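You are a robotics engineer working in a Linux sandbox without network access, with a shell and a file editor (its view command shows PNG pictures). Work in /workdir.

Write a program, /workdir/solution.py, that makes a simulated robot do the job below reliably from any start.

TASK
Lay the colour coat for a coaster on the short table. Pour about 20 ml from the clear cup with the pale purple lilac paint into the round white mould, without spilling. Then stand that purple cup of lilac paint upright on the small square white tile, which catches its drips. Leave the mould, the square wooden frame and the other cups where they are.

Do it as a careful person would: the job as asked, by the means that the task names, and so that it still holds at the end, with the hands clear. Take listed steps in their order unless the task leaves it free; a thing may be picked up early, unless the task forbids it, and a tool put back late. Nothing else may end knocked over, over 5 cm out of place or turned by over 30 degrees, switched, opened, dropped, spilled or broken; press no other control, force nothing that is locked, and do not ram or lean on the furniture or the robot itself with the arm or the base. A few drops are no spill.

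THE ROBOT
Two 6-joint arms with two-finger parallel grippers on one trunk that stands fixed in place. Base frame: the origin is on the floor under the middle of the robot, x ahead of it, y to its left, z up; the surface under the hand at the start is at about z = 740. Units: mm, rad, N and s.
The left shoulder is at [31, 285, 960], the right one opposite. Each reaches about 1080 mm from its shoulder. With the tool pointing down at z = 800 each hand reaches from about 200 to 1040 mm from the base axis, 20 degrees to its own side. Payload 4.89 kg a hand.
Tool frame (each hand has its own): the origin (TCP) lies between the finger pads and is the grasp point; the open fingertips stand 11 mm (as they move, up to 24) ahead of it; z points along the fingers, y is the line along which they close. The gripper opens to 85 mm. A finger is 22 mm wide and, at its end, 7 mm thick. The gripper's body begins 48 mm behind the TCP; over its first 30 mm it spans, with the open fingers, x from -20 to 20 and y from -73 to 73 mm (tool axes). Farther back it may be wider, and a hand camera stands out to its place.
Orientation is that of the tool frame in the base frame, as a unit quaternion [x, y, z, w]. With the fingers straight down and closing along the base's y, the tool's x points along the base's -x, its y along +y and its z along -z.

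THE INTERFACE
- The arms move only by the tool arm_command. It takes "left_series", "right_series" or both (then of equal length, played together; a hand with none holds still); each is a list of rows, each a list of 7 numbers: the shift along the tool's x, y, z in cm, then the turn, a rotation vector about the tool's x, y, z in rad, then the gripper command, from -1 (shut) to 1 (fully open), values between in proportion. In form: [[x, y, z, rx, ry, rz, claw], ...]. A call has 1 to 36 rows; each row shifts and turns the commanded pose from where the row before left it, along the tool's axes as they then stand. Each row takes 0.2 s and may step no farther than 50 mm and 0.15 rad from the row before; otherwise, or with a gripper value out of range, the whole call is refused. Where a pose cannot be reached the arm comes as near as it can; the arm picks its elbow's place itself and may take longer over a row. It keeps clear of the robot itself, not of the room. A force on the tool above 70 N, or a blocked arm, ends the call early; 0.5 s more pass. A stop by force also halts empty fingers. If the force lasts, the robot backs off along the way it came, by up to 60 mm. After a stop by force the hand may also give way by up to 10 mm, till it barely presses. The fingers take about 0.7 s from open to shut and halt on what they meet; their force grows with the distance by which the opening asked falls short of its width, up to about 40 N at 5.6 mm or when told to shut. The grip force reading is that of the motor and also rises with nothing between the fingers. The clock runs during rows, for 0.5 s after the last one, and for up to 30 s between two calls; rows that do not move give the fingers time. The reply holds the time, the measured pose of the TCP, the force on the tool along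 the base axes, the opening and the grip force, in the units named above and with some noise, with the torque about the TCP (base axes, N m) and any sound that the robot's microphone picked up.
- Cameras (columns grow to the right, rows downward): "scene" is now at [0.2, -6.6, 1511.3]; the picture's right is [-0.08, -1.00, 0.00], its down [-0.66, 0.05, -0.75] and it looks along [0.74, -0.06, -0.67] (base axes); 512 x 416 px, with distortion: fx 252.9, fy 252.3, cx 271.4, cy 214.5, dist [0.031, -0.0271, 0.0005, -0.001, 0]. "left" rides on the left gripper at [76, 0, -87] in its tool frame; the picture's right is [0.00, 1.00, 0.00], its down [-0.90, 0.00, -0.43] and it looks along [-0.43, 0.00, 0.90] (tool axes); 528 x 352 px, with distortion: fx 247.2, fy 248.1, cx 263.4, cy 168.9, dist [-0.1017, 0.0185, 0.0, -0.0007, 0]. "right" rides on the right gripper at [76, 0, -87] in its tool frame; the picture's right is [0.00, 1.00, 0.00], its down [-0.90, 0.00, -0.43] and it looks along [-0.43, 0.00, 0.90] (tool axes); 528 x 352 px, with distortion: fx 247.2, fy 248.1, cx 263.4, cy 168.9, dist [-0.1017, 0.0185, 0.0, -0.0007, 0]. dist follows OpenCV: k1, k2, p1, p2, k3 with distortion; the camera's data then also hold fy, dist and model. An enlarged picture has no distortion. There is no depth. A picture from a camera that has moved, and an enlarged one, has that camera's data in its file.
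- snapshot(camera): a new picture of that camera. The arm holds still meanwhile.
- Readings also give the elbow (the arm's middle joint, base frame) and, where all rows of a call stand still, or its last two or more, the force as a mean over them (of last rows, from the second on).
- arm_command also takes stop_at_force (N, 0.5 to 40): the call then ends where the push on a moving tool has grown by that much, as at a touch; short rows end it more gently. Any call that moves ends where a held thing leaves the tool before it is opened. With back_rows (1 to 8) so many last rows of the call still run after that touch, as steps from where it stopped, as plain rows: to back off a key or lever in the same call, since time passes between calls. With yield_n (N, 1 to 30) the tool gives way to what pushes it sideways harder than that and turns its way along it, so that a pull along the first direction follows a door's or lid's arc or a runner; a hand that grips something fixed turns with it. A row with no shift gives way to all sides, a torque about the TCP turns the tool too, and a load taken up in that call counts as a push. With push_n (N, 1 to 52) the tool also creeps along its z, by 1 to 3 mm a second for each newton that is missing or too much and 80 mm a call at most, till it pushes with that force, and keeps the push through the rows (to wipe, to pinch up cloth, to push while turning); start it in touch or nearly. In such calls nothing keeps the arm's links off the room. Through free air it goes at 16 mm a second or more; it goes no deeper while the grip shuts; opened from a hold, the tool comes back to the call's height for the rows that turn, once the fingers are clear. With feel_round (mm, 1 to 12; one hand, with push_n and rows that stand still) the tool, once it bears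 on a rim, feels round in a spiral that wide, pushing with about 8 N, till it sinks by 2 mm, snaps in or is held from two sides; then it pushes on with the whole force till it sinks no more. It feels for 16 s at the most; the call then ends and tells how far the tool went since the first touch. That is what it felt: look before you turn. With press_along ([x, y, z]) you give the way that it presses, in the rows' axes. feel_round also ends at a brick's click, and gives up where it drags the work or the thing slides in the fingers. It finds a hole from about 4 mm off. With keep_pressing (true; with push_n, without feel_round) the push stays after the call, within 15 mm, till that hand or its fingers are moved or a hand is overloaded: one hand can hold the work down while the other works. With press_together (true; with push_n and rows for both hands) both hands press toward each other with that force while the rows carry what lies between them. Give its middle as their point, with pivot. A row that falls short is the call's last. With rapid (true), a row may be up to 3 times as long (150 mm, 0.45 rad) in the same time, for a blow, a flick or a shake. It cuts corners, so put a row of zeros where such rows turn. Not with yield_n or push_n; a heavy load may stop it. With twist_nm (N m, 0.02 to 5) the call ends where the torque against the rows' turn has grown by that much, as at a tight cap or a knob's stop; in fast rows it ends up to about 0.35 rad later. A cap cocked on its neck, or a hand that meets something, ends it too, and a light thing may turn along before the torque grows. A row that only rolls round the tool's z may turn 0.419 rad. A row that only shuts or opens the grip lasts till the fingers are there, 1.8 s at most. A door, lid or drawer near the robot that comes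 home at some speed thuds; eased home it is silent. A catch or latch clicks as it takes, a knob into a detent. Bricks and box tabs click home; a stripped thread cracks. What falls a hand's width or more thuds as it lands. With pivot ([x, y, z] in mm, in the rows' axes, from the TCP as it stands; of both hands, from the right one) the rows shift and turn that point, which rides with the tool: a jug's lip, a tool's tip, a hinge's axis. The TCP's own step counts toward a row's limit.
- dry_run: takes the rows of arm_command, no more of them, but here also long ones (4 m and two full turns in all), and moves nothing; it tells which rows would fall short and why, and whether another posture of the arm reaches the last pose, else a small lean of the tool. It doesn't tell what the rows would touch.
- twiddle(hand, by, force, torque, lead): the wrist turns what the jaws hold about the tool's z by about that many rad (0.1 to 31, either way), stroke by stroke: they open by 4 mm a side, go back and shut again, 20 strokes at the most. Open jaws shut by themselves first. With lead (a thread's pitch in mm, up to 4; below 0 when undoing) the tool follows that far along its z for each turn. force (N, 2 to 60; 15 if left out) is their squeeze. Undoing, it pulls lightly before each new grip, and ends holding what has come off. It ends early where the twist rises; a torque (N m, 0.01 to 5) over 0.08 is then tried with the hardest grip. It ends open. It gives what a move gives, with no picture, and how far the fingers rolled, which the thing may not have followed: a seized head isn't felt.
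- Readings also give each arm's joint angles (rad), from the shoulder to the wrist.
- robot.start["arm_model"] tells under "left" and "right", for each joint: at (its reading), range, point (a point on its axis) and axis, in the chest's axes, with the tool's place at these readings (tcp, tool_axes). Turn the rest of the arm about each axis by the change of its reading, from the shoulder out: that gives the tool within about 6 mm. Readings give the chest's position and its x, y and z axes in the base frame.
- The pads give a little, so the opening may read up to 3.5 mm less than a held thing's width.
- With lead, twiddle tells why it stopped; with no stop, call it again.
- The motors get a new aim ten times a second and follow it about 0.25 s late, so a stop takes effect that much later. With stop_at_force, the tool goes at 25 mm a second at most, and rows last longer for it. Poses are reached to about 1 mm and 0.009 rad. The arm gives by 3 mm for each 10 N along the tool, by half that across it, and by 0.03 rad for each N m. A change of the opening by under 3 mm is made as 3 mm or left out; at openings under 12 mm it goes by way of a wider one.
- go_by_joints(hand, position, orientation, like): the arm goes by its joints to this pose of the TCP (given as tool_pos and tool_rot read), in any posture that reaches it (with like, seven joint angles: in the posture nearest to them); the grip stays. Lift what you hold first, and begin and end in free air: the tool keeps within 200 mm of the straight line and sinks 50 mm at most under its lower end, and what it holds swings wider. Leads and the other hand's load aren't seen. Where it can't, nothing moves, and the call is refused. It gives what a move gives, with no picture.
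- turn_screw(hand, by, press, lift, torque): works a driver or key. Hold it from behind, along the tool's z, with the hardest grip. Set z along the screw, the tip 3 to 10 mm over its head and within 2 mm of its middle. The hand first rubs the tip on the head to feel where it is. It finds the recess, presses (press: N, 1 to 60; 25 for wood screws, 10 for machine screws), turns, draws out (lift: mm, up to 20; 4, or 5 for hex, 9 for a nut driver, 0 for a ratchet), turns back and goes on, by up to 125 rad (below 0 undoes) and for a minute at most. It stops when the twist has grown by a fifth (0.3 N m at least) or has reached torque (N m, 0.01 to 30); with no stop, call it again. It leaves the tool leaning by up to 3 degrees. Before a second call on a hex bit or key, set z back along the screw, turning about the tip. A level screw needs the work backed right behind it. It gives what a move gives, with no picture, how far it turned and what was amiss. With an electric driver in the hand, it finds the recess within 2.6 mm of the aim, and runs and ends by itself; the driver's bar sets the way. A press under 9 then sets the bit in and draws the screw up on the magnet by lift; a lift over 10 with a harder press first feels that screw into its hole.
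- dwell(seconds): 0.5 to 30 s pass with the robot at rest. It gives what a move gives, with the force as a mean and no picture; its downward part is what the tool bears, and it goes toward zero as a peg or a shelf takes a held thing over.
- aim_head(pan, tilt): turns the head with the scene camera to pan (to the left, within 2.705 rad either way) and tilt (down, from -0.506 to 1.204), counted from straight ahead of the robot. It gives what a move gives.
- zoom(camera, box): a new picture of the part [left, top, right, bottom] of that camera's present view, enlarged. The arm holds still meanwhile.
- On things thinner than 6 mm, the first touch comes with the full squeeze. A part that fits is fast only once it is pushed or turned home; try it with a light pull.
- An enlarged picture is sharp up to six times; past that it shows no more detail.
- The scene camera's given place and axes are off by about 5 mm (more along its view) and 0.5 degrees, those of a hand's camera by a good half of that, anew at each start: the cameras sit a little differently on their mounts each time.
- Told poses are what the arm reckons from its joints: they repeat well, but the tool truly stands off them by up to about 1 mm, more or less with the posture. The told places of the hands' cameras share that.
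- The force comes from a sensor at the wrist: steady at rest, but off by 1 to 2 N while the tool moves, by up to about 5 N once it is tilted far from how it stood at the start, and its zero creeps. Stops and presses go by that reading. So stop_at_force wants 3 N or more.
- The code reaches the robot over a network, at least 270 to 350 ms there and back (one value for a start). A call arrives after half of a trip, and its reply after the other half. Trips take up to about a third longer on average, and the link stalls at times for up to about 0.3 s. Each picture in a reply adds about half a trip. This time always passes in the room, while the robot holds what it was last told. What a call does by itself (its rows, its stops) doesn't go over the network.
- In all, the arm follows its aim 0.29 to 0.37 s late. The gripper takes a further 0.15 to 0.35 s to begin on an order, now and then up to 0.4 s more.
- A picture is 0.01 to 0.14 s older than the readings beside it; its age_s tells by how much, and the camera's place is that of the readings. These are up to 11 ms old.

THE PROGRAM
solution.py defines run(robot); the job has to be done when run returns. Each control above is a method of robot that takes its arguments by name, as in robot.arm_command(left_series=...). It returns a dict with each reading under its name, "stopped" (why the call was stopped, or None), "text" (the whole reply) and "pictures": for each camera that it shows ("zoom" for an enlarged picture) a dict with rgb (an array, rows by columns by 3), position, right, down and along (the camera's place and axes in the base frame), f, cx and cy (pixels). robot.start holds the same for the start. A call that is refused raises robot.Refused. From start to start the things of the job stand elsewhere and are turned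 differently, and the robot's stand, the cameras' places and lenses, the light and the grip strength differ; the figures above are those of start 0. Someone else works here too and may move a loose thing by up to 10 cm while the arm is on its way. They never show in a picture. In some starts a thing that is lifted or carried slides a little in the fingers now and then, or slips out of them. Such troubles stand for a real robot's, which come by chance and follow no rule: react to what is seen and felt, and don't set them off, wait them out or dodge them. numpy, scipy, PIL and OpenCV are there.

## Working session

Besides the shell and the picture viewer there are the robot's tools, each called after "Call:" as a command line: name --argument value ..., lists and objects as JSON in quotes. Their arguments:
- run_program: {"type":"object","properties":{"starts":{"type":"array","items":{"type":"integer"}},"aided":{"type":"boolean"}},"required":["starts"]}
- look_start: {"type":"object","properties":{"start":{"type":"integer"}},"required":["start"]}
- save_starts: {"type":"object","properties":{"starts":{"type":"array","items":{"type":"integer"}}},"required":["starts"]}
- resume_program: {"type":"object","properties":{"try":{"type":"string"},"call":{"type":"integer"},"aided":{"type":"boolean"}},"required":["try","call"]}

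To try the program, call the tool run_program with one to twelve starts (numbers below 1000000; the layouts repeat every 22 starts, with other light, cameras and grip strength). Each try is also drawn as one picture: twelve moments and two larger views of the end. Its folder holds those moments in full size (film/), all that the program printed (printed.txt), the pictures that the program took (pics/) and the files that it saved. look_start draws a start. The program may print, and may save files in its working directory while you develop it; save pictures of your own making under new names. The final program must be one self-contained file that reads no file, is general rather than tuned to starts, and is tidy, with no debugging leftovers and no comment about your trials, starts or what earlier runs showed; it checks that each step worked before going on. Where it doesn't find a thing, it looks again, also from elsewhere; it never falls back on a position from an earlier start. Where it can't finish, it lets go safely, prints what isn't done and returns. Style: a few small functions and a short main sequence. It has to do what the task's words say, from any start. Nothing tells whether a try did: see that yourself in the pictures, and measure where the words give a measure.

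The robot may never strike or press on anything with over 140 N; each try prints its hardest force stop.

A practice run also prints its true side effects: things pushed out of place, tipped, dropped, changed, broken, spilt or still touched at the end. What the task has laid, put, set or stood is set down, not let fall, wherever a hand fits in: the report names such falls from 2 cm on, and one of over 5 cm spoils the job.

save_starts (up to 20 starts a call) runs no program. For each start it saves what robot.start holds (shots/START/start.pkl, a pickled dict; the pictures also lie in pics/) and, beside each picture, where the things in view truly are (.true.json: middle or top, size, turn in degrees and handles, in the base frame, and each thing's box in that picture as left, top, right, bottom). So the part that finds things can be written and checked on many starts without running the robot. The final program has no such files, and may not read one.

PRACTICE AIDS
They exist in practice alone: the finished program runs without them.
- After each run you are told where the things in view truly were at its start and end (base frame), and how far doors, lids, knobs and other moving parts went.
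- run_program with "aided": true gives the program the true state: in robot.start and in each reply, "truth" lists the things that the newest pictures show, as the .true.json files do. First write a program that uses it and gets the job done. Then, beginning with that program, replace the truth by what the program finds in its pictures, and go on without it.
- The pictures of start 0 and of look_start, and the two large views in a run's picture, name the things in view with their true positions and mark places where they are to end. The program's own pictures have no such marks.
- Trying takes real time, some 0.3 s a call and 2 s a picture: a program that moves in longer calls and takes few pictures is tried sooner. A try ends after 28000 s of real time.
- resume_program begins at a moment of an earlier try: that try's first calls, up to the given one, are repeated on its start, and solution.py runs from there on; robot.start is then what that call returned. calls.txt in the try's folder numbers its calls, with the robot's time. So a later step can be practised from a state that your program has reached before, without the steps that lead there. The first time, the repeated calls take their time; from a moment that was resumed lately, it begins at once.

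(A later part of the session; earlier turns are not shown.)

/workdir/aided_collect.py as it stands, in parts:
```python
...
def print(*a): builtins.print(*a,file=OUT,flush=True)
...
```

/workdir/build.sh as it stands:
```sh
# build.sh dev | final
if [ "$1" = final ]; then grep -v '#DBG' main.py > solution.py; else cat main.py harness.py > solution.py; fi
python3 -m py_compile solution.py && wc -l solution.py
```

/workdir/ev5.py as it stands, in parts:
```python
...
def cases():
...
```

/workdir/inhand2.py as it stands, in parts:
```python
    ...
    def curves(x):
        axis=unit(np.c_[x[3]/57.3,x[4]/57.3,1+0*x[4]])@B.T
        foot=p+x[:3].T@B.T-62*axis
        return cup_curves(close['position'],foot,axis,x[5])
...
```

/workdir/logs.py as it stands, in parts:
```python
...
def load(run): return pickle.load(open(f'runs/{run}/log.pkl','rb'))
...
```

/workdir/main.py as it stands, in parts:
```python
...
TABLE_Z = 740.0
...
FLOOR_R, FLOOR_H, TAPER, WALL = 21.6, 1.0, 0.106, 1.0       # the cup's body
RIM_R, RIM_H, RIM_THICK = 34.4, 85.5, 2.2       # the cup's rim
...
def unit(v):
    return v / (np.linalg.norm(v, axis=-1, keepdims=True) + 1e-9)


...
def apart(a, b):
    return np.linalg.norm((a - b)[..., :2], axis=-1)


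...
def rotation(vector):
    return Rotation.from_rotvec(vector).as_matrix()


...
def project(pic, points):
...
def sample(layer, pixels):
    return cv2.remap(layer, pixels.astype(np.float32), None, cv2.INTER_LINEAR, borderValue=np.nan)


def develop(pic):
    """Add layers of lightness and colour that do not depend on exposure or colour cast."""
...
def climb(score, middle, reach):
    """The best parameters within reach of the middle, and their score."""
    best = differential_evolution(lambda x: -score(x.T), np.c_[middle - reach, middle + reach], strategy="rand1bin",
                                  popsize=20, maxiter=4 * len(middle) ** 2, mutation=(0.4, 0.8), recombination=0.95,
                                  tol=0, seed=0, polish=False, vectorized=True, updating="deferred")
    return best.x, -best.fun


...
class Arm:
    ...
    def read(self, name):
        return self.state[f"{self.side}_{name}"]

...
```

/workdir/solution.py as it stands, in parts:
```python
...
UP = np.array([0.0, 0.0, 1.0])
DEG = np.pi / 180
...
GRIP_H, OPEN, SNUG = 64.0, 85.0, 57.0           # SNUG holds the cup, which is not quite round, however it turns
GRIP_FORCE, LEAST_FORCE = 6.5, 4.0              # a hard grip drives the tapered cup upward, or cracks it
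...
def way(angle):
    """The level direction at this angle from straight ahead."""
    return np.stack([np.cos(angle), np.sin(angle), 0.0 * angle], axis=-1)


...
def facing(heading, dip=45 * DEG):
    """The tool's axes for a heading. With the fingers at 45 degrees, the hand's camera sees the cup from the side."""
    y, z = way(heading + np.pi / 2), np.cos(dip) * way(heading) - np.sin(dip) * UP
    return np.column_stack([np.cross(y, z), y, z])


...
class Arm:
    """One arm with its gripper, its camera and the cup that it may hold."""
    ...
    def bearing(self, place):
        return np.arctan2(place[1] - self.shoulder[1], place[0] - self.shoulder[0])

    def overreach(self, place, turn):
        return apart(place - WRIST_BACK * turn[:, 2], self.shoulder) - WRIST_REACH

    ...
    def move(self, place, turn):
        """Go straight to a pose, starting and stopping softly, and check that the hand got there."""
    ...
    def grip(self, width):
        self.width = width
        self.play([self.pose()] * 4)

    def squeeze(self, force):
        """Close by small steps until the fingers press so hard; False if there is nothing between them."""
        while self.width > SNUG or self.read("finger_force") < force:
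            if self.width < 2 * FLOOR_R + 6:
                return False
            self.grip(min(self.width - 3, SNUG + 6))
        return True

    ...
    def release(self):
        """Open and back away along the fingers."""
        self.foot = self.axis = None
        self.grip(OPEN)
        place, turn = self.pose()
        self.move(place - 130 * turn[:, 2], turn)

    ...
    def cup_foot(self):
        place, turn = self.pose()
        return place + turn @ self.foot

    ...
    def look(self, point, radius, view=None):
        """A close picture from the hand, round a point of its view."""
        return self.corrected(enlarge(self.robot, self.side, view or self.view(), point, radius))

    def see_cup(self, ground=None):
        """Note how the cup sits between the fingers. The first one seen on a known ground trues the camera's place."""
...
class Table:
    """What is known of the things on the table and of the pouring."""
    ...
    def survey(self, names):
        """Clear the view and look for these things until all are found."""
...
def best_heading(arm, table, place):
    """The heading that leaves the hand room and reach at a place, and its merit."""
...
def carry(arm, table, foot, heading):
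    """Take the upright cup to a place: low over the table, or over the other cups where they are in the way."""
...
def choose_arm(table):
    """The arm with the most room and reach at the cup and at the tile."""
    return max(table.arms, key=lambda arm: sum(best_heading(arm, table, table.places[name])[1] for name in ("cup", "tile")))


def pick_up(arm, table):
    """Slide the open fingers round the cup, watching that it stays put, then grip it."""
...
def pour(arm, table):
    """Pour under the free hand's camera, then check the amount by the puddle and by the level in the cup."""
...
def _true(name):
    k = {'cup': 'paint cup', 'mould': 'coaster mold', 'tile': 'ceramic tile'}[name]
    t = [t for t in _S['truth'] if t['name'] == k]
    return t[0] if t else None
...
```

View /workdir/m.png

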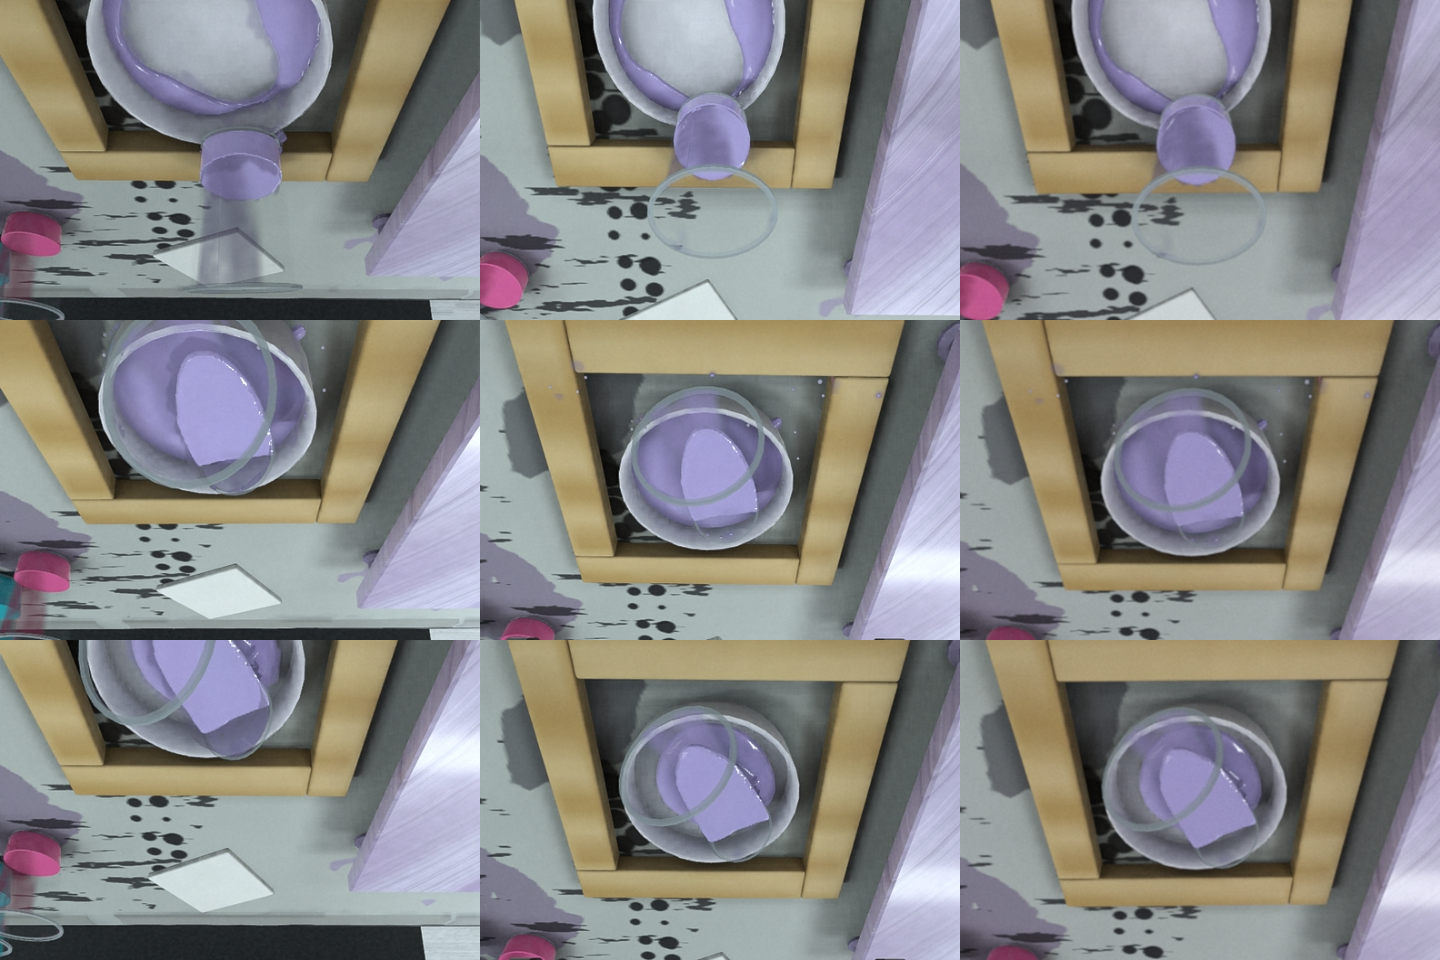

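```bash
cd /workdir; cat > t_drop2.py <<'E'

import os as _os
def _views(arm, near):
    for swing, dip in ((-25, 55), (0, 80), (25, 55)):
        turn = facing(arm.bearing(near) + swing * DEG, dip * DEG)
        place = near - 170 * turn[:, 2]
        arm.move(place - max(arm.overreach(place, turn), 0) * way(arm.bearing(place)), turn)
        arm.look(near, 100)
def _run(robot):
    rng=np.random.default_rng(int.from_bytes(_os.urandom(4),'little'))
    arms=[Arm(robot,'left'),Arm(robot,'right')]; table=Table(robot,arms)
    table.survey(['cup','mould','tile']); arm=choose_arm(table); pick_up(arm,table); mould=table.places['mould']; tile=table.places['tile']
    if rng.random()<0.7: pour(arm,table)
    for p in [table.home+[10,10,25], tile+48*way(rng.uniform(2,4.2))+20*UP, mould+rng.uniform(55,100)*way(rng.uniform(0,6.3))+20*UP]+[mould+rng.uniform(38,50)*way(rng.uniform(0,6.3))+20*UP for _ in range(3)]:
        carry(arm,table,p,best_heading(arm,table,p)[0]); near=np.r_[arm.cup_foot()[:2],790]
        arm.grip(72); arm.release(); _views(arm,near); t=_true('cup')
        _S.setdefault('cases',[]).append(dict(near=near,shift=arm.lens_shift,pics=[e['pic'] for e in _LOG if e['cam']=='zoom'][-3:],truth=t))
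        _pk.dump(_S['cases'],open('cases.pkl','wb'))
        _b.print(t['tilt'],end=' ')
        if t['tilt']>25: return
        c=np.array(t['centre'])-42.5*UP; turn=facing(best_heading(arm,table,c)[0])
        arm.move(c+GRIP_H*UP-130*turn[:,2],turn); arm.move(c+GRIP_H*UP,turn)
        if not (arm.squeeze(GRIP_FORCE) and arm.see_cup()): _b.print('regrip failed'); return
E
sh build.sh dev; cat t_drop2.py >> solution.py
```

```text
742 solution.py
```

Call:
run_program --starts '[1,5,9,13,20,31]' --aided true

```text
start 1: the program ran to its end; ended at 311 s after 174 calls; force stops 0; side effects: cup lilac tipped; picture: runs/032_start1/film.png
truly, at the start (base frame, mm): paint cup middle [780.0, -85.0, 783.0], turned 2.0 degrees; coaster mold middle [770.0, 65.0, 752.0], turned -90.0 degrees; ceramic tile middle [1016.0, 60.0, 743.0], turned -115.0 degrees; painting on push pins middle [818.0, 334.0, 764.0], turned -90.0 degrees
truly, at the end (base frame, mm): paint cup middle [768.0, 50.0, 780.0], turned 7.0 degrees; coaster mold middle [771.0, 65.0, 752.0], turned -90.0 degrees; ceramic tile middle [1016.0, 58.0, 743.0], turned -114.0 degrees; unpinned stretcher frame middle [770.0, 65.0, 749.0], turned -90.0 degrees; painting on push pins middle [818.0, 334.0, 764.0], turned -90.0 degrees; paint cup middle [863.0, -189.0, 783.0], turned -141.0 degrees; paint cup middle [958.0, -105.0, 783.0], turned -163.0 degrees; painting on push pins middle [799.0, -536.0, 764.0], turned -90.0 degrees; paint cup middle [933.0, -176.0, 783.0], turned -38.0 degrees; paint cup middle [838.0, -331.0, 783.0], turned 9.0 degrees; paint cup middle [842.0, -263.0, 783.0], turned -25.0 degrees; paint cup middle [1002.0, -172.0, 783.0], turned 14.0 degrees
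0 13 0 66 3.0/0.0 21.9/19.3

start 5: the program ran to its end; ended at 297 s after 175 calls; force stops 0; side effects: cup lilac tipped; picture: runs/032_start5/film.png
truly, at the start (base frame, mm): paint cup middle [668.0, -153.0, 783.0], turned -86.0 degrees; coaster mold middle [770.0, 65.0, 752.0], turned -90.0 degrees; ceramic tile middle [974.0, 82.0, 743.0], turned -36.0 degrees; painting on push pins middle [818.0, 334.0, 764.0], turned -90.0 degrees; paint cup middle [842.0, -263.0, 783.0], turned -25.0 degrees; paint cup middle [838.0, -331.0, 783.0], turned 9.0 degrees; unpinned stretcher frame middle [770.0, 65.0, 749.0], turned -90.0 degrees; paint cup middle [863.0, -189.0, 783.0], turned -141.0 degrees; painting on push pins middle [799.0, -536.0, 764.0], turned -90.0 degrees
truly, at the end (base frame, mm): paint cup middle [758.0, 63.0, 781.0], turned -84.0 degrees; coaster mold middle [770.0, 66.0, 752.0], turned -89.0 degrees; ceramic tile middle [974.0, 82.0, 743.0], turned -36.0 degrees; unpinned stretcher frame middle [770.0, 65.0, 749.0], turned -90.0 degrees; painting on push pins middle [818.0, 334.0, 764.0], turned -90.0 degrees; paint cup middle [958.0, -105.0, 783.0], turned -163.0 degrees; paint cup middle [863.0, -189.0, 783.0], turned -141.0 degrees; painting on push pins middle [799.0, -536.0, 764.0], turned -90.0 degrees; paint cup middle [933.0, -176.0, 783.0], turned -38.0 degrees; paint cup middle [842.0, -263.0, 783.0], turned -25.0 degrees; paint cup middle [838.0, -331.0, 783.0], turned 9.0 degrees; paint cup middle [1002.0, -172.0, 783.0], turned 14.0 degrees; paint cup middle [956.0, -246.0, 783.0], turned -105.0 degrees
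0 0 10 66 0.1/0.0 18.5/20.4

start 9: the program ran to its end; ended at 370 s after 220 calls; force stops 0; side effects: cup lilac tipped; picture: runs/032_start9/film.png
truly, at the start (base frame, mm): paint cup middle [766.0, -151.0, 783.0], turned -106.0 degrees; coaster mold middle [770.0, 15.0, 752.0], turned -90.0 degrees; ceramic tile middle [1040.0, -49.0, 743.0], turned -92.0 degrees; paint cup middle [838.0, -381.0, 783.0], turned 9.0 degrees; painting on push pins middle [818.0, 284.0, 764.0], turned -90.0 degrees; paint cup middle [842.0, -313.0, 783.0], turned -25.0 degrees; painting on push pins middle [799.0, -586.0, 764.0], turned -90.0 degrees; paint cup middle [913.0, -402.0, 783.0], turned 83.0 degrees; paint cup middle [863.0, -239.0, 783.0], turned -141.0 degrees; paint cup middle [956.0, -296.0, 783.0], turned -105.0 degrees; paint cup middle [933.0, -226.0, 783.0], turned -38.0 degrees; paint cup middle [1000.0, -398.0, 783.0], turned 135.0 degrees; unpinned stretcher frame middle [770.0, 15.0, 749.0], turned -90.0 degrees
truly, at the end (base frame, mm): paint cup middle [779.0, 23.0, 781.0], turned -68.0 degrees; coaster mold middle [771.0, 11.0, 752.0], turned -91.0 degrees; ceramic tile middle [1040.0, -49.0, 743.0], turned -92.0 degrees; unpinned stretcher frame middle [770.0, 15.0, 749.0], turned -90.0 degrees; paint cup middle [863.0, -239.0, 783.0], turned -141.0 degrees; paint cup middle [842.0, -313.0, 783.0], turned -25.0 degrees; paint cup middle [958.0, -155.0, 783.0], turned -163.0 degrees; paint cup middle [933.0, -226.0, 783.0], turned -38.0 degrees; paint cup middle [956.0, -296.0, 783.0], turned -105.0 degrees; paint cup middle [1002.0, -222.0, 783.0], turned 14.0 degrees; paint cup middle [913.0, -402.0, 783.0],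 turned 83.0 degrees; painting on push pins middle [818.0, 284.0, 764.0], turned -90.0 degrees; paint cup middle [1000.0, -398.0, 783.0], turned 135.0 degrees
0 0 5 0 17 66 0.7/0.0 20.5/20.1

start 13: the program ran to its end; ended at 209 s after 110 calls; force stops 0; side effects: cup lilac tipped; picture: runs/032_start13/film.png
truly, at the start (base frame, mm): paint cup middle [726.0, -257.0, 783.0], turned -167.0 degrees; coaster mold middle [770.0, 65.0, 752.0], turned -90.0 degrees; ceramic tile middle [1031.0, 56.0, 743.0], turned 120.0 degrees; paint cup middle [838.0, -331.0, 783.0], turned 9.0 degrees; paint cup middle [842.0, -263.0, 783.0], turned -25.0 degrees; painting on push pins middle [799.0, -536.0, 764.0], turned -90.0 degrees; paint cup middle [863.0, -189.0, 783.0], turned -141.0 degrees; paint cup middle [913.0, -352.0, 783.0], turned 83.0 degrees
truly, at the end (base frame, mm): paint cup middle [709.0, 126.0, 787.0], turned -167.0 degrees; coaster mold middle [773.0, 61.0, 752.0], turned -88.0 degrees; ceramic tile middle [1032.0, 55.0, 743.0], turned 121.0 degrees; unpinned stretcher frame middle [770.0, 65.0, 749.0], turned -90.0 degrees; painting on push pins middle [818.0, 334.0, 764.0], turned -90.0 degrees; painting on push pins middle [799.0, -536.0, 764.0], turned -90.0 degrees; paint cup middle [863.0, -189.0, 783.0], turned -141.0 degrees; paint cup middle [838.0, -331.0, 783.0], turned 9.0 degrees; paint cup middle [958.0, -105.0, 783.0], turned -163.0 degrees; paint cup middle [933.0, -176.0, 783.0], turned -38.0 degrees; paint cup middle [842.0, -263.0, 783.0], turned -25.0 degrees
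0 10 0 46

start 20: the program ran to its end; ended at 193 s after 102 calls; force stops 0; side effects: cup lilac tipped; picture: runs/032_start20/film.png
truly, at the start (base frame, mm): paint cup middle [738.0, -173.0, 783.0], turned 138.0 degrees; coaster mold middle [770.0, 15.0, 752.0], turned -90.0 degrees; ceramic tile middle [1038.0, -26.0, 743.0], turned -106.0 degrees; painting on push pins middle [818.0, 284.0, 764.0], turned -90.0 degrees; paint cup middle [842.0, -313.0, 783.0], turned -25.0 degrees; paint cup middle [863.0, -239.0, 783.0], turned -141.0 degrees; paint cup middle [838.0, -381.0, 783.0], turned 9.0 degrees; paint cup middle [933.0, -226.0, 783.0], turned -38.0 degrees; paint cup middle [913.0, -402.0, 783.0], turned 83.0 degrees; paint cup middle [956.0, -296.0, 783.0], turned -105.0 degrees; paint cup middle [958.0, -155.0, 783.0], turned -163.0 degrees; unpinned stretcher frame middle [770.0, 15.0, 749.0], turned -90.0 degrees; paint cup middle [1002.0, -222.0, 783.0], turned 14.0 degrees; painting on push pins middle [799.0, -586.0, 764.0], turned -90.0 degrees; paint cup middle [1000.0, -398.0, 783.0], turned 135.0 degrees
truly, at the end (base frame, mm): paint cup middle [708.0, -47.0, 787.0], turned 168.0 degrees; coaster mold middle [771.0, 18.0, 752.0], turned -91.0 degrees; ceramic tile middle [1038.0, -27.0, 743.0], turned -105.0 degrees; unpinned stretcher frame middle [770.0, 15.0, 749.0], turned -90.0 degrees; paint cup middle [863.0, -239.0, 783.0], turned -141.0 degrees; paint cup middle [842.0, -313.0, 783.0], turned -25.0 degrees; paint cup middle [933.0, -226.0, 783.0], turned -38.0 degrees; paint cup middle [958.0, -155.0, 783.0], turned -163.0 degrees; paint cup middle [1002.0, -222.0, 783.0], turned 14.0 degrees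; painting on push pins middle [818.0, 284.0, 764.0], turned -90.0 degrees
0 13 0 50

start 31: the program ran to its end; ended at 204 s after 106 calls; force stops 0; side effects: cup lilac tipped; picture: runs/032_start31/film.png
truly, at the start (base frame, mm): paint cup middle [766.0, -151.0, 783.0], turned -106.0 degrees; coaster mold middle [770.0, 15.0, 752.0], turned -90.0 degrees; ceramic tile middle [1040.0, -49.0, 743.0], turned -92.0 degrees; paint cup middle [842.0, -313.0, 783.0], turned -25.0 degrees; painting on push pins middle [818.0, 284.0, 764.0], turned -90.0 degrees; paint cup middle [863.0, -239.0, 783.0], turned -141.0 degrees; paint cup middle [838.0, -381.0, 783.0], turned 9.0 degrees; unpinned stretcher frame middle [770.0, 15.0, 749.0], turned -90.0 degrees
truly, at the end (base frame, mm): paint cup middle [713.0, -45.0, 783.0], turned -120.0 degrees; coaster mold middle [776.0, 28.0, 752.0], turned -92.0 degrees; ceramic tile middle [1040.0, -49.0, 743.0], turned -92.0 degrees; unpinned stretcher frame middle [770.0, 14.0, 749.0], turned -90.0 degrees; paint cup middle [863.0, -239.0, 783.0], turned -141.0 degrees; paint cup middle [842.0, -313.0, 783.0], turned -25.0 degrees; paint cup middle [933.0, -226.0, 783.0], turned -38.0 degrees; paint cup middle [958.0, -155.0, 783.0], turned -163.0 degrees; paint cup middle [838.0, -381.0, 783.0], turned 9.0 degrees; paint cup middle [956.0, -296.0, 783.0], turned -105.0 degrees; paint cup middle [1002.0, -222.0, 783.0], turned 14.0 degrees; paint cup middle [913.0, -402.0, 783.0], turned 83.0 degrees; painting on push pins middle [818.0, 284.0, 764.0], turned -90.0 degrees; paint cup middle [1000.0, -398.0, 783.0], turned 135.0 degrees
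0 14 13 54
```

```bash
cd /workdir; cat > ev6.py <<'E'
import pickle,glob,time,sys,numpy as np,cv2
src=open('main.py').read(); dbg=lambda *a:None; exec(src)
np.set_printoptions(precision=1,suppress=True,linewidth=200,floatmode='fixed')

def band(pic, curves, width):
    """How clearly (-1 to 1) a grey band of this width runs along each point of the curves."""
    pixels = project(pic, curves)
    across = unit(np.gradient(pixels, axis=-2))[..., ::-1] * [1, -1] * width * pic["f"] / np.linalg.norm(curves - pic["position"], axis=-1, keepdims=True)
    on, left, right = (sample(pic["logs"], pixels + side * across) for side in (0, 1, -1))
    return np.tanh(np.nan_to_num((on - left) * (on - right)).sum(axis=-1) / SC)
SC=0.01
def find_fallen_cup(pics, near):
    def cups(x):
        tip = Rotation.from_rotvec(np.c_[x[:, 3:], 0 * x[:, 0]]).as_matrix()
        return x[:, :3] - (RIM_H - 1) * tip[:, :, 2], tip
    def score(x, width, n=40):
        foot, tip = cups(x)
        rim = x[:, None, :3] + (RIM_R - 1.2) * way(np.linspace(0, 2 * np.pi, n)) @ tip.transpose(0, 2, 1)
        return np.mean([band(pic, rim, width) for pic in pics], axis=(0, 2))
    rng = np.random.default_rng(0)
    N=1000000
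    x = np.c_[near + rng.uniform(-1, 1, (N, 3)) * [110, 110, 35] + [0,0,30], rng.uniform(-1.6, 1.6, (N, 2))]
    foot, tip = cups(x)
    lowest = foot[:, 2] - FLOOR_R * np.linalg.norm(tip[:, :2, 2], axis=-1)
    ok = (np.abs(lowest - TABLE_Z - 12) < 16) & (apart(foot, near) < 70)&(tip[:,2,2]>0)
    x=x[ok]; foot,tip=foot[ok],tip[ok]; n0=len(x)
    paint=foot+8*tip[:,:,2]-6*(UP-tip[:,:,2]*tip[:,2:,2])
    m=len(x)//100*100
    ok=np.min([np.nan_to_num(sample(p['lilac'],project(p,paint[:m].reshape(-1,100,3)))).ravel() for p in pics],axis=0)>0.06
    x=x[:m][ok]
    rough=np.hstack([score(part,4.0,20) for part in np.array_split(x,len(x)//10000+1)])
    fits=[climb(lambda x: score(x,3.0),g,np.array([8,8,8,.3,.3])) for g in x[np.argsort(-rough)[:8]]]
    fit,q=max(fits,key=lambda f:f[1])
    fit,q=climb(lambda x: score(x,2.5),fit,np.array([3,3,3,.1,.1]))
    (foot,),(tip,)=cups(fit[None])
    return foot,tip,q,(n0,len(x),np.sort([f[1] for f in fits])[::-1].round(2).tolist())
ims=[]
for f in sorted(glob.glob('runs/03[2-9]*/cases.pkl')):
    for k,c in enumerate(pickle.load(open(f,'rb'))):
        pics=[]
        for p in c['pics']:
            # tool axes from camera axes
            y=p['right']; 
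            pic=develop(dict(p)); pic['logs']=np.log(cv2.GaussianBlur(p['rgb'].astype(np.float32),(0,0),1.5)+25); pics.append(pic)
        t0=time.time(); foot,tip,q,info=find_fallen_cup(pics,c['near'])
        t=c['truth']; print(f[5:16],k,'err',foot+42.5*tip[:,2]-t['centre'],'tilt',round(np.degrees(np.arccos(tip[2,2]))),t['tilt'],f'q {q:.2f} {time.time()-t0:.1f}s',*info)
E
python3 ev6.py
```

```text
032_start1/ 0 err [-3.1 -0.1 -2.6] tilt 3 0 q 0.61 2.9s 80748 10680 [0.65, 0.65, 0.65, 0.63, 0.62, 0.36, 0.3, 0.28]
032_start1/ 1 err [-2.8 -1.0 -4.3] tilt 8 13 q 0.33 2.8s 80748 5730 [0.38, 0.37, 0.32, 0.24, 0.17, 0.16, 0.15, 0.15]
032_start1/ 2 err [-16.9  -8.4  11.3] tilt 28 0 q 0.39 2.7s 80748 19181 [0.45, 0.45, 0.38, 0.38, 0.36, 0.31, 0.23, 0.18]
032_start1/ 3 err [-28.9  28.3  28.9] tilt 63 66 q 0.46 2.7s 80748 23868 [0.49, 0.43, 0.42, 0.41, 0.41, 0.4, 0.39, 0.33]
032_start13 0 err [-2.0 -0.4  1.3] tilt 3 0 q 0.75 2.5s 80748 10552 [0.79, 0.79, 0.79, 0.41, 0.41, 0.39, 0.34, 0.22]
032_start13 1 err [ 5.6  1.7 -3.4] tilt 8 10 q 0.31 2.4s 80748 10234 [0.38, 0.32, 0.27, 0.2, 0.14, 0.13, 0.12, 0.11]
032_start13 2 err [ 33.8 -28.9  -6.9] tilt 52 0 q 0.34 2.6s 80748 15259 [0.38, 0.34, 0.32, 0.29, 0.29, 0.28, 0.26, 0.24]
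032_start13 3 err [ 2.6 -3.0  3.3] tilt 48 46 q 0.54 2.5s 80748 13903 [0.59, 0.49, 0.39, 0.33, 0.33, 0.31, 0.28, 0.28]
032_start20 0 err [-1.6  2.5 -2.3] tilt 1 0 q 0.53 2.6s 80748 8546 [0.55, 0.52, 0.52, 0.38, 0.3, 0.3, 0.23, 0.22]
032_start20 1 err [ 59.2 -15.0   6.5] tilt 42 13 q 0.46 2.6s 80748 8751 [0.46, 0.45, 0.45, 0.34, 0.33, 0.32, 0.32, 0.15]
032_start20 2 err [-0.4  1.8 -1.3] tilt 0 0 q 0.50 2.6s 80748 21244 [0.54, 0.33, 0.33, 0.32, 0.28, 0.27, 0.21, 0.15]
032_start20 3 err [-1.2  2.1 -1.4] tilt 51 50 q 0.53 2.7s 80748 13054 [0.54, 0.53, 0.53, 0.53, 0.37, 0.37, 0.33, 0.28]
032_start31 0 err [ 1.0 -2.5  2.1] tilt 2 0 q 0.68 2.7s 80748 12336 [0.68, 0.34, 0.34, 0.32, 0.31, 0.3, 0.29, 0.23]
032_start31 1 err [75.5 -8.3 -4.2] tilt 42 14 q 0.42 2.6s 80748 9589 [0.42, 0.37, 0.36, 0.35, 0.34, 0.32, 0.22, 0.19]
032_start31 2 err [ 1.3 -3.9  2.1] tilt 11 13 q 0.52 2.6s 80748 10738 [0.55, 0.49, 0.37, 0.34, 0.31, 0.3, 0.29, 0.26]
032_start31 3 err [39.5 46.6 11.7] tilt 29 54 q 0.44 2.7s 80748 14963 [0.5, 0.36, 0.31, 0.27, 0.25, 0.24, 0.19, 0.17]
032_start5/ 0 err [13.7 -8.0 17.1] tilt 46 0 q 0.39 2.6s 80748 8043 [0.46, 0.46, 0.42, 0.4, 0.37, 0.37, 0.36, 0.34]
032_start5/ 1 err [ 0.1 -3.1  5.0] tilt 2 0 q 0.49 2.7s 80748 8748 [0.44, 0.44, 0.2, 0.19, 0.19, 0.18, 0.17, 0.16]
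032_start5/ 2 err [ 4.1 -4.9 -3.7] tilt 46 10 q 0.38 3.0s 80748 11666 [0.48, 0.48, 0.47, 0.47, 0.43, 0.35, 0.33, 0.32]
032_start5/ 3 err [ 40.8 -17.2  30.6] tilt 25 66 q 0.22 2.7s 80748 19398 [0.28, 0.27, 0.26, 0.26, 0.25, 0.23, 0.2, 0.18]
032_start9/ 0 err [-1.9 -1.7  0.4] tilt 2 0 q 0.54 2.5s 80748 7178 [0.56, 0.56, 0.56, 0.56, 0.56, 0.55, 0.27, 0.24]
032_start9/ 1 err [15.4  2.3 20.6] tilt 43 0 q 0.40 2.6s 80748 6404 [0.43, 0.41, 0.32, 0.29, 0.19, 0.18, 0.18, 0.17]
032_start9/ 2 err [-0.2 -1.9  0.8] tilt 5 5 q 0.48 2.7s 80748 20870 [0.56, 0.56, 0.44, 0.43, 0.39, 0.35, 0.31, 0.18]
032_start9/ 3 err [ 0.2 -1.5  0.5] tilt 1 0 q 0.50 2.7s 80748 20511 [0.62, 0.62, 0.62, 0.4, 0.25, 0.2, 0.19, 0.15]
032_start9/ 4 err [ 2.0 -0.2  0.0] tilt 17 17 q 0.77 2.7s 80748 16333 [0.8, 0.8, 0.8, 0.78, 0.62, 0.31, 0.28, 0.24]
032_start9/ 5 err [-11.9 -17.2   9.1] tilt 82 66 q 0.34 2.8s 80748 19914 [0.42, 0.4, 0.4, 0.35, 0.32, 0.26, 0.26, 0.18]
```

```bash
cd /workdir; python3 - <<'E'
import pickle,cv2,numpy as np
rows=[]
for r,k in [('032_start1',2),('032_start1',3),('032_start20',1),('032_start5',0),('032_start5',3),('032_start31',3)]:
    c=pickle.load(open(f'runs/{r}/cases.pkl','rb'))[k]
    rows.append(np.hstack([cv2.resize(p['rgb'][:,60:-60],(272,235),interpolation=cv2.INTER_AREA) for p in c['pics']]))
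cv2.imwrite('m.png',np.vstack([np.hstack(rows[i:i+2]) for i in (0,2,4)])[:,:,::-1])
E
```

```text
(no output)
```

View /workdir/m.png

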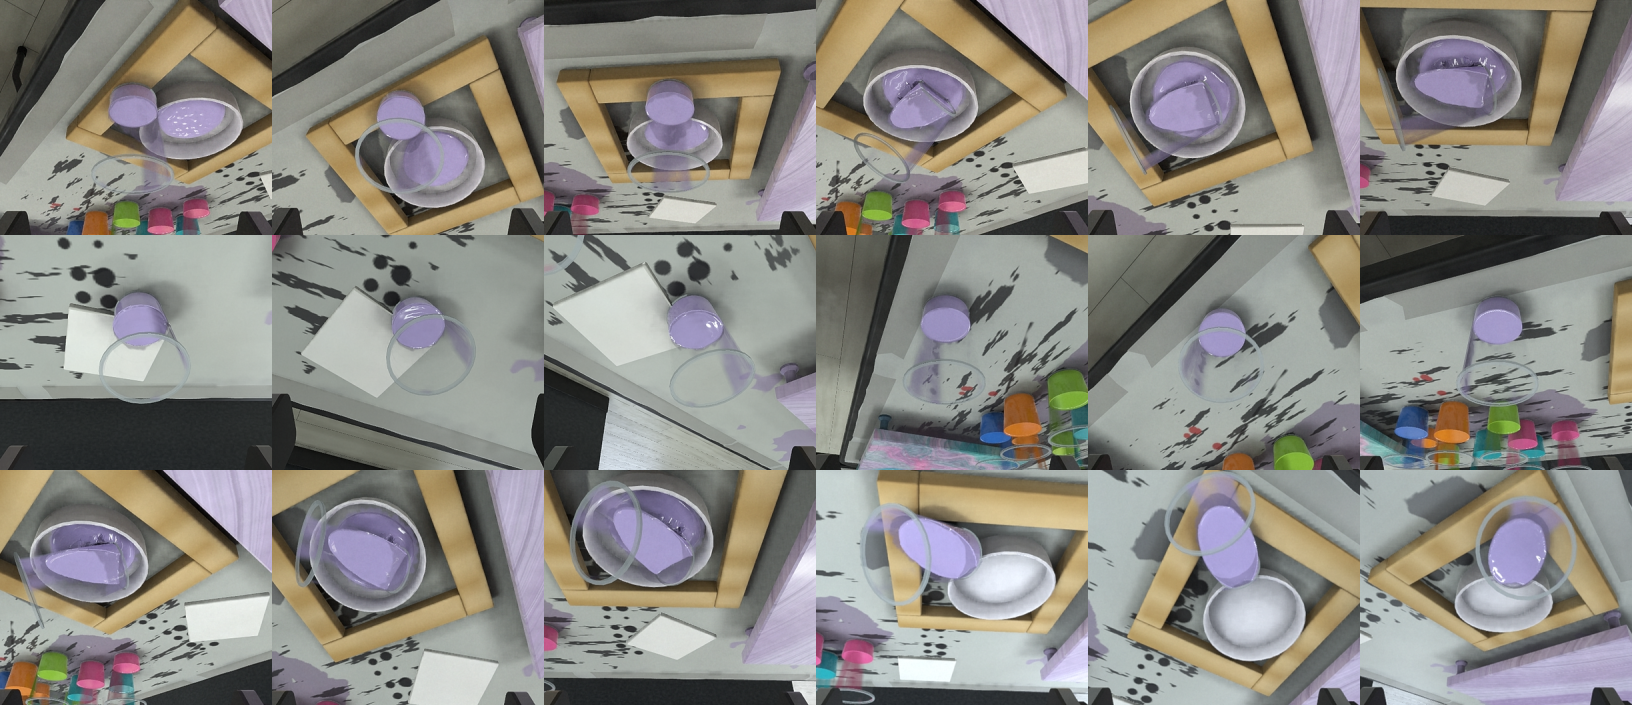

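```bash
cd /workdir; cat > ev7.py <<'E'
exec(open('ev6.py').read().split('ims=[]')[0])
cases=[]
for f in sorted(glob.glob('runs/03[2-9]*/cases.pkl')):
    for k,c in enumerate(pickle.load(open(f,'rb'))):
        pics=[]
        for p in c['pics']:
            y=np.array(p['right']); # zoomed pictures are turned; recover the tool axes from the views' geometry
            pics.append(p)
        c['name']=f[9:16].strip('/')+f'.{k}'; cases.append(c)
def rims(x,n=60):
    tip = Rotation.from_rotvec(np.c_[x[:, 3:], 0 * x[:, 0]]).as_matrix()
    return x[:, None, :3] + (RIM_R - 1.2) * way(np.linspace(0, 2 * np.pi, n)) @ tip.transpose(0, 2, 1),tip
if __name__=='__main__':
  for c in cases:
    pics=[]
    for p in c['pics']:
        pic=develop(dict(p)); pic['logs']=np.log(cv2.GaussianBlur(p['rgb'].astype(np.float32),(0,0),1.5)+25); pics.append(pic)
    t=c['truth']; tl=t['tilt']*DEG
    def tox(y):
        v=np.c_[np.cos(y[:,3]),np.sin(y[:,3])]*y[:,4:5]
        ax=Rotation.from_rotvec(np.c_[v,0*v[:,0]]).as_matrix()[:,:,2]
        return np.c_[y[:,:3]+42*ax,v]
    sc=lambda y:np.mean([band(p,rims(tox(y))[0],3.0) for p in pics],axis=(0,2))
    y,q=max((climb(sc,np.r_[t['centre'],a,tl],np.array([4,4,4,0.8,0.05])) for a in np.arange(0,6.2,1.57)),key=lambda f:f[1])
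    x=tox(y[None]); c['x']=x[0]; r=rims(x)[0]
    on=np.vstack([sample(p['logs'],project(p,r))[0] for p in pics]); on=on[~np.isnan(on[:,0])]
    lil=np.hstack([sample(p['lilac'],project(p,r))[0] for p in pics])
    F=np.c_[on.mean(1),on[:,1]-on[:,0],on[:,2]-on[:,1]]
    print(c['name'],t['tilt'],y[:3]-t['centre'],f'q {q:.2f}',np.median(F,0).round(2).tolist(),(np.median(abs(F-np.median(F,0)),0)*100).round(1))
  pickle.dump([c['x'] for c in cases],open('ev7.pkl','wb'))
E
python3 ev7.py | sed 's/\(\.[0-9][0-9]\)[0-9]*/\1/g'
```

```text
start1.0 0 [-2.7 -0.3 -3.1] q 0.67 [5.17, 0.01, 0.0] [7.7 0.8 2.1]
start1.1 13 [-2.7 -3.3 -4.0] q 0.34 [5.21, 0.02, -0.00] [4.3 0.6 0.8]
start1.2 0 [-0.5 -3.9 -2.2] q 0.36 [5.15, 0.0, -0.02] [7.5 1.8 4.7]
start1.3 66 [-1.9  4.0  0.6] q 0.18 [5.11, -0.01, 0.01] [15.6  3.1  7.2]
start13.0 0 [-2.2  0.0  1.9] q 0.77 [5.21, 0.03, 0.02] [6.7 0.6 1.3]
start13.1 10 [ 4.0  1.8 -2.4] q 0.35 [5.26, 0.02, 0.01] [6.8 0.9 0.8]
start13.2 0 [ 0.2 -1.9  2.8] q 0.36 [5.23, 0.02, 0.01] [4.6 0.8 1.9]
start13.3 46 [ 2.8 -3.1  3.7] q 0.58 [5.13, 0.01, 0.02] [3.3 1.7 2.2]
start20.0 0 [-0.5  2.2 -3.5] q 0.55 [5.17, 0.05, -0.0] [4.5 0.7 1.4]
start20.1 13 [ 1.8  2.3 -2.1] q 0.43 [5.19, 0.05, -0.00] [4.6 0.4 0.6]
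start20.2 0 [-0.2  1.5 -1.4] q 0.55 [5.23, 0.02, 0.03] [3.7 0.9 1.7]
start20.3 50 [-0.8  1.4 -1.5] q 0.51 [5.13, 0.03, -0.00] [4.8 1.1 1.4]
start31.0 0 [ 0.8 -2.7  2.7] q 0.66 [5.28, 0.05, 0.02] [5.2 1.0 1.7]
start31.1 14 [ 2.7 -1.8  1.5] q 0.34 [5.32, 0.05, 0.02] [3.2 0.3 0.7]
start31.2 13 [ 1.7 -3.8  2.2] q 0.48 [5.30, 0.05, 0.02] [3.1 0.8 1.3]
start31.3 54 [3.6 0.2 2.9] q 0.51 [5.25, 0.03, 0.01] [4.0 1.8 2.2]
start5.0 0 [-1.8 -2.0 -2.3] q 0.27 [5.19, 0.05, 0.0] [5.4 0.7 1.4]
start5.1 0 [-2.3 -3.2  4.0] q 0.39 [5.26, 0.03, -0.0] [3.3 0.5 0.6]
start5.2 10 [-2.6 -2.1  0.7] q 0.53 [5.19, 0.02, 0.00] [11.0  1.3  3.0]
start5.3 66 [ 0.6 -3.0  2.4] q 0.42 [5.07, 0.02, 0.00] [4.0 1.8 3.9]
start9.0 0 [-1.8 -1.2 -0.1] q 0.54 [5.21, 0.07, 0.05] [5.4 0.8 1.4]
start9.1 0 [ 0.5 -0.1 -1.5] q 0.54 [5.21, 0.07, 0.03] [7.3 0.4 0.8]
start9.2 5 [-0.2 -1.6  0.9] q 0.59 [5.21, 0.07, 0.03] [4.0 0.7 1.3]
start9.3 0 [ 0.5 -2.4  0.6] q 0.57 [5.19, 0.07, 0.03] [3.7 1.1 2.5]
start9.4 17 [ 1.8 -0.2  0.1] q 0.81 [5.19, 0.05, 0.10] [3.7 1.9 2.8]
start9.5 66 [ 2.3 -0.3 -0.6] q 0.30 [4.96, 0.0, 0.00] [7.5 2.3 9.2]
```

```bash
cd /workdir; cat > ev8.py <<'E'
exec(open('ev7.py').read().split("if __name__")[0])
import multiprocessing as mp
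cv2.setNumThreads(1)
X=pickle.load(open('ev7.pkl','rb'))
def prep(c,sig):
    out=[]
    for p,(sw,dip) in zip(c['pics'],((-25, 55), (0, 80), (25, 55))):
        ts=[facing(np.arctan2(c['near'][1]-s,c['near'][0]-31)+sw*DEG,dip*DEG) for s in (285,-285)]
        turn=max(ts,key=lambda t:t[:,1]@p['right'])
        pic=develop(dict(p,position=p['position']+turn@c['shift']*SHIFT))
        L=np.log(cv2.GaussianBlur(p['rgb'].astype(np.float32),(0,0),sig)+25); pic['logs']=L
        r,g,b=np.moveaxis(L,-1,0); pic['c1']=g-r; pic['c2']=(g+b)/2-r; pic['c3']=0.75*g+0.25*b-r; pic['l']=L.mean(-1)
        out.append(pic)
    return out
def tri(pic,curves,width,layer):
    pixels = project(pic, curves)
    across = unit(np.gradient(pixels, axis=-2))[..., ::-1] * [1, -1] * width * pic["f"] / np.linalg.norm(curves - pic["position"], axis=-1, keepdims=True)
    return [sample(pic[layer], pixels + side * across) for side in (0, 1, -1)]
def mk(layer,sc,lw=0,lsc=0.05):
    def band(pic,curves,width):
        on,a,b=tri(pic,curves,width,layer)
        s=np.tanh(np.nan_to_num(on-np.maximum(a,b))/sc)
        if lw:
            on,a,b=tri(pic,curves,width,'l'); s=(1-lw)*s+lw*np.tanh(np.nan_to_num((on-a)*(on-b))/lsc**2)
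        return s
    return band
def one(i):
    c=cases[i]; pics=prep(c,SIG); foot,tip,q,info=find_fallen_cup(pics,c['near'])
    x,qt=climb(lambda x:np.mean([band(p,rims(x,40)[0],2.5) for p in pics],axis=(0,2)),X[i],np.array([5,5,5,.12,.12]))
    t=c['truth']; e=np.linalg.norm(foot+42.5*tip[:,2]-t['centre']); de=abs(np.degrees(np.arccos(tip[2,2]))-t['tilt'])
    return (e<8 and de<10),q,qt,e
SHIFT=1
if __name__=='__main__':
  for name,SIG,band in [('c2',2.0,mk('c2',0.02)),('c3',2.0,mk('c3',0.015)),('c2+l',2.0,mk('c2',0.02,0.35)),('c2+l 1.3',1.3,mk('c2',0.02,0.35))]:
    with mp.Pool(2) as P: R=P.map(one,range(len(cases)))
    print(name,sum(r[0] for r in R),'min ok q',round(min(r[1] for r in R if r[0]),2),[(cases[i]['name'],round(r[1],2),round(r[2],2)) for i,r in enumerate(R) if not r[0]],flush=True)
E
OMP_NUM_THREADS=1 python3 ev8.py | sed 's/np.float[0-9]*//g; s/\(\.[0-9][0-9]\)[0-9]*/\1/g'
```

```text
c2 17 min ok q 0.16 [('start1.2', (0.0), (0.34)), ('start1.3', (-0.05), (-0.14)), ('start13.0', (0.04), (0.2)), ('start20.0', (0.04), (0.57)), ('start31.2', (-0.01), (0.38)), ('start5.2', (0.0), (0.3)), ('start5.3', (0.01), (0.15)), ('start9.2', (0.03), (0.51)), ('start9.5', (0.02), (0.29))]
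c3 17 min ok q 0.26 [('start1.2', (0.04), (0.53)), ('start1.3', (-0.02), (-0.09)), ('start13.0', (0.05), (0.31)), ('start13.2', (0.01), (0.5)), ('start31.2', (-0.02), (0.5)), ('start5.2', (0.01), (0.4)), ('start5.3', (0.01), (0.24)), ('start9.2', (0.03), (0.65)), ('start9.5', (-0.0), (0.41))]
c2+l 17 min ok q 0.15 [('start1.2', (0.05), (0.28)), ('start1.3', (-0.0), (-0.08)), ('start13.2', (0.06), (0.25)), ('start20.0', (0.08), (0.5)), ('start31.2', (0.06), (0.33)), ('start31.3', (0.25), (0.25)), ('start5.0', (0.05), (0.12)), ('start9.2', (0.07), (0.42)), ('start9.5', (0.04), (0.18))]
c2+l 1.3 18 min ok q 0.21 [('start1.2', (0.09), (0.39)), ('start1.3', (0.1), (-0.04)), ('start13.2', (0.06), (0.4)), ('start20.0', (0.13), (0.59)), ('start31.2', (0.06), (0.43)), ('start5.0', (0.07), (0.18)), ('start9.2', (0.15), (0.49)), ('start9.5', (0.05), (0.41))]
```

```bash
cd /workdir; cat > ev9.py <<'E'
exec(open('ev8.py').read().split("def one")[0])
SHIFT=1
def find_fallen_cup(pics, near, P):
    def cups(x):
        tip = rotation(np.c_[x[:, 3:], 0 * x[:, 0]])
        return x[:, :3] - (RIM_H - 1) * tip[:, :, 2], tip
    lines=[]
    for pic in pics:
        r, g, b = np.moveaxis(np.log(cv2.GaussianBlur(pic["rgb"].astype(np.float32), (0, 0), P['sig']) + 25), -1, 0)
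        c=P['g']*g+(1-P['g'])*b-r
        k=cv2.getStructuringElement(cv2.MORPH_ELLIPSE,(P['k'],P['k']))
        th=cv2.morphologyEx(c,cv2.MORPH_TOPHAT,k)
        th=np.tanh((th-np.median(th)).clip(0)/P['sc'])
        if P.get('grey'): th=th*np.exp(-((c-np.median(c[np.abs(c)<0.12]))/P['grey'])**2)
        lines.append(th)
    def scorer(blur,n):
        L=[cv2.GaussianBlur(l,(0,0),blur)-P['sub']*cv2.GaussianBlur(l,(0,0),blur*3) for l in lines]
        ring=(RIM_R - 1.2) * way(np.linspace(0, 2 * np.pi, n,endpoint=False))
        def score(x):
            foot,tip=cups(x); rim=x[:,None,:3]+ring@tip.transpose(0,2,1)
            v=np.array([np.nan_to_num(sample(l,project(p,rim))) for p,l in zip(pics,L)])
            return v.mean(axis=(0,2)) if not P.get('mid') else (v.mean(axis=(0,2))+np.median(v,axis=0).mean(-1)+v.min(0).mean(-1))/3
        return score
    rng = np.random.default_rng(0); N=P['N']
    tilt=np.arccos(rng.uniform(0,1,N)**0.7); a=rng.uniform(0,2*np.pi,N); v=tilt[:,None]*way(a); axis=rotation(v)[:,:,2]
    foot=np.c_[near[:2]+rng.uniform(-55,55,(N,2)),TABLE_Z+rng.uniform(-2,26,N)+FLOOR_R*np.sin(tilt)]
    x=np.c_[foot+(RIM_H-1)*axis,v[:,:2]]
    paint=foot+8*axis-6*(UP-axis*axis[:,2:])
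    ok=np.min([np.nan_to_num(sample(p['lilac'],project(p,paint.reshape(-1,100,3)))).ravel() for p in pics],axis=0)>0.06
    x=x[ok]; s=scorer(P['b1'],24)
    rough=np.hstack([s(part) for part in np.array_split(x,len(x)//10000+1)])
    s=scorer(P['b2'],48)
    fits=[climb(s,g,np.array([8,8,8,.3,.3])) for g in x[np.argsort(-rough)[:P['top']]]]
    fit,q=max(fits,key=lambda f:f[1])
    (foot,),(tip,)=cups(fit[None])
    return foot,tip,q,s
def one(a):
    i,P=a; c=cases[i]; pics=prep(c,2); foot,tip,q,s=find_fallen_cup(pics,c['near'],P)
    x,qt=climb(s,X[i],np.array([5,5,5,.12,.12]))
    t=c['truth']; e=np.linalg.norm(foot+42.5*tip[:,2]-t['centre']); de=abs(np.degrees(np.arccos(tip[2,2]))-t['tilt'])
    return (e<8 and de<10),q,qt,e,de
B=dict(sig=1.8,g=0.75,k=11,sc=0.02,sub=0.7,N=200000,b1=4,b2=1.5,top=8)
def trial(ch):
    P=dict(B,**ch); t0=time.time()
    with mp.Pool(2) as pool: R=pool.map(one,[(i,P) for i in range(len(cases))])
    ok=[r for r in R if r[0]]
    print(ch,len(ok),f"minq {min(r[1] for r in ok):.2f} e {np.mean([r[3] for r in ok]):.1f} {np.mean([r[4] for r in ok]):.1f} {(time.time()-t0)/13:.1f}s",[f"{cases[i]['name']} {r[1]:.2f} {r[2]:.2f}" for i,r in enumerate(R) if not r[0]],flush=True)
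if __name__=='__main__':
    for ch in eval(sys.argv[1]): trial(ch)
E
OMP_NUM_THREADS=1 python3 ev9.py "[{},dict(mid=1),dict(grey=0.12),dict(grey=0.12,mid=1),dict(grey=0.12,mid=1,sub=1),dict(grey=0.12,mid=1,sub=0),dict(grey=0.12,mid=1,k=15)]"
```

```text
{} 26 minq 0.26 e 2.9 1.1 1.4s []
{'mid': 1} 26 minq 0.23 e 2.9 1.1 1.6s []
{'grey': 0.12} 26 minq 0.24 e 2.8 1.1 1.4s []
{'grey': 0.12, 'mid': 1} 26 minq 0.21 e 2.9 1.2 1.7s []
{'grey': 0.12, 'mid': 1, 'sub': 1} 26 minq 0.13 e 2.9 1.2 1.7s []
{'grey': 0.12, 'mid': 1, 'sub': 0} 26 minq 0.37 e 2.9 1.2 1.7s []
{'grey': 0.12, 'mid': 1, 'k': 15} 26 minq 0.24 e 2.9 1.2 1.6s []
```

```bash
cd /workdir; python3 - <<'E'
s=open('ev9.py').read()
s=s.replace("    fit,q=max(fits,key=lambda f:f[1])\n","    fit,q=max(fits,key=lambda f:f[1])\n    far=np.linalg.norm(x[:,:3]-fit[:3],axis=1)>45; global FALSE; FALSE=max([0]+[f[1] for f in (climb(s,g,np.array([8,8,8,.3,.3])) for g in x[far][np.argsort(-rough[far])[:4]])])\n")
s=s.replace("q,qt,e,de\n","q,qt,e,de,FALSE\n").replace("f\"minq","f\"false {np.sort([r[5] for r in R])[-3:].round(2).tolist()} minq")
open('ev9.py','w').write(s)
E
OMP_NUM_THREADS=1 python3 ev9.py "[{},dict(sub=0),dict(sub=0,g=1),dict(sub=0.7,g=1),dict(sub=0.7,N=60000),dict(sub=0,N=60000),dict(sub=0.7,sig=1.2,sc=0.03),dict(sub=0.7,sig=0.8,sc=0.03)]"
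```

```text
{} 26 false [0.2, 0.2, 0.22] minq 0.26 e 2.9 1.1 1.8s []
{'sub': 0} 25 false [0.43, 0.46, 0.56] minq 0.46 e 2.9 1.1 1.8s ['start13.0 0.49 0.56']
{'sub': 0, 'g': 1} 25 false [0.43, 0.45, 0.45] minq 0.36 e 3.0 1.1 1.8s ['start13.0 0.49 0.52']
{'sub': 0.7, 'g': 1} 26 false [0.2, 0.21, 0.22] minq 0.20 e 2.9 1.1 1.8s []
{'sub': 0.7, 'N': 60000} 26 false [0.2, 0.2, 0.21] minq 0.26 e 2.9 1.1 1.8s []
{'sub': 0, 'N': 60000} 26 false [0.44, 0.44, 0.49] minq 0.46 e 2.9 1.2 1.8s []
{'sub': 0.7, 'sig': 1.2, 'sc': 0.03} 26 false [0.19, 0.2, 0.21] minq 0.21 e 2.9 1.1 1.9s []
{'sub': 0.7, 'sig': 0.8, 'sc': 0.03} 26 false [0.2, 0.21, 0.21] minq 0.21 e 2.8 1.1 2.0s []
```

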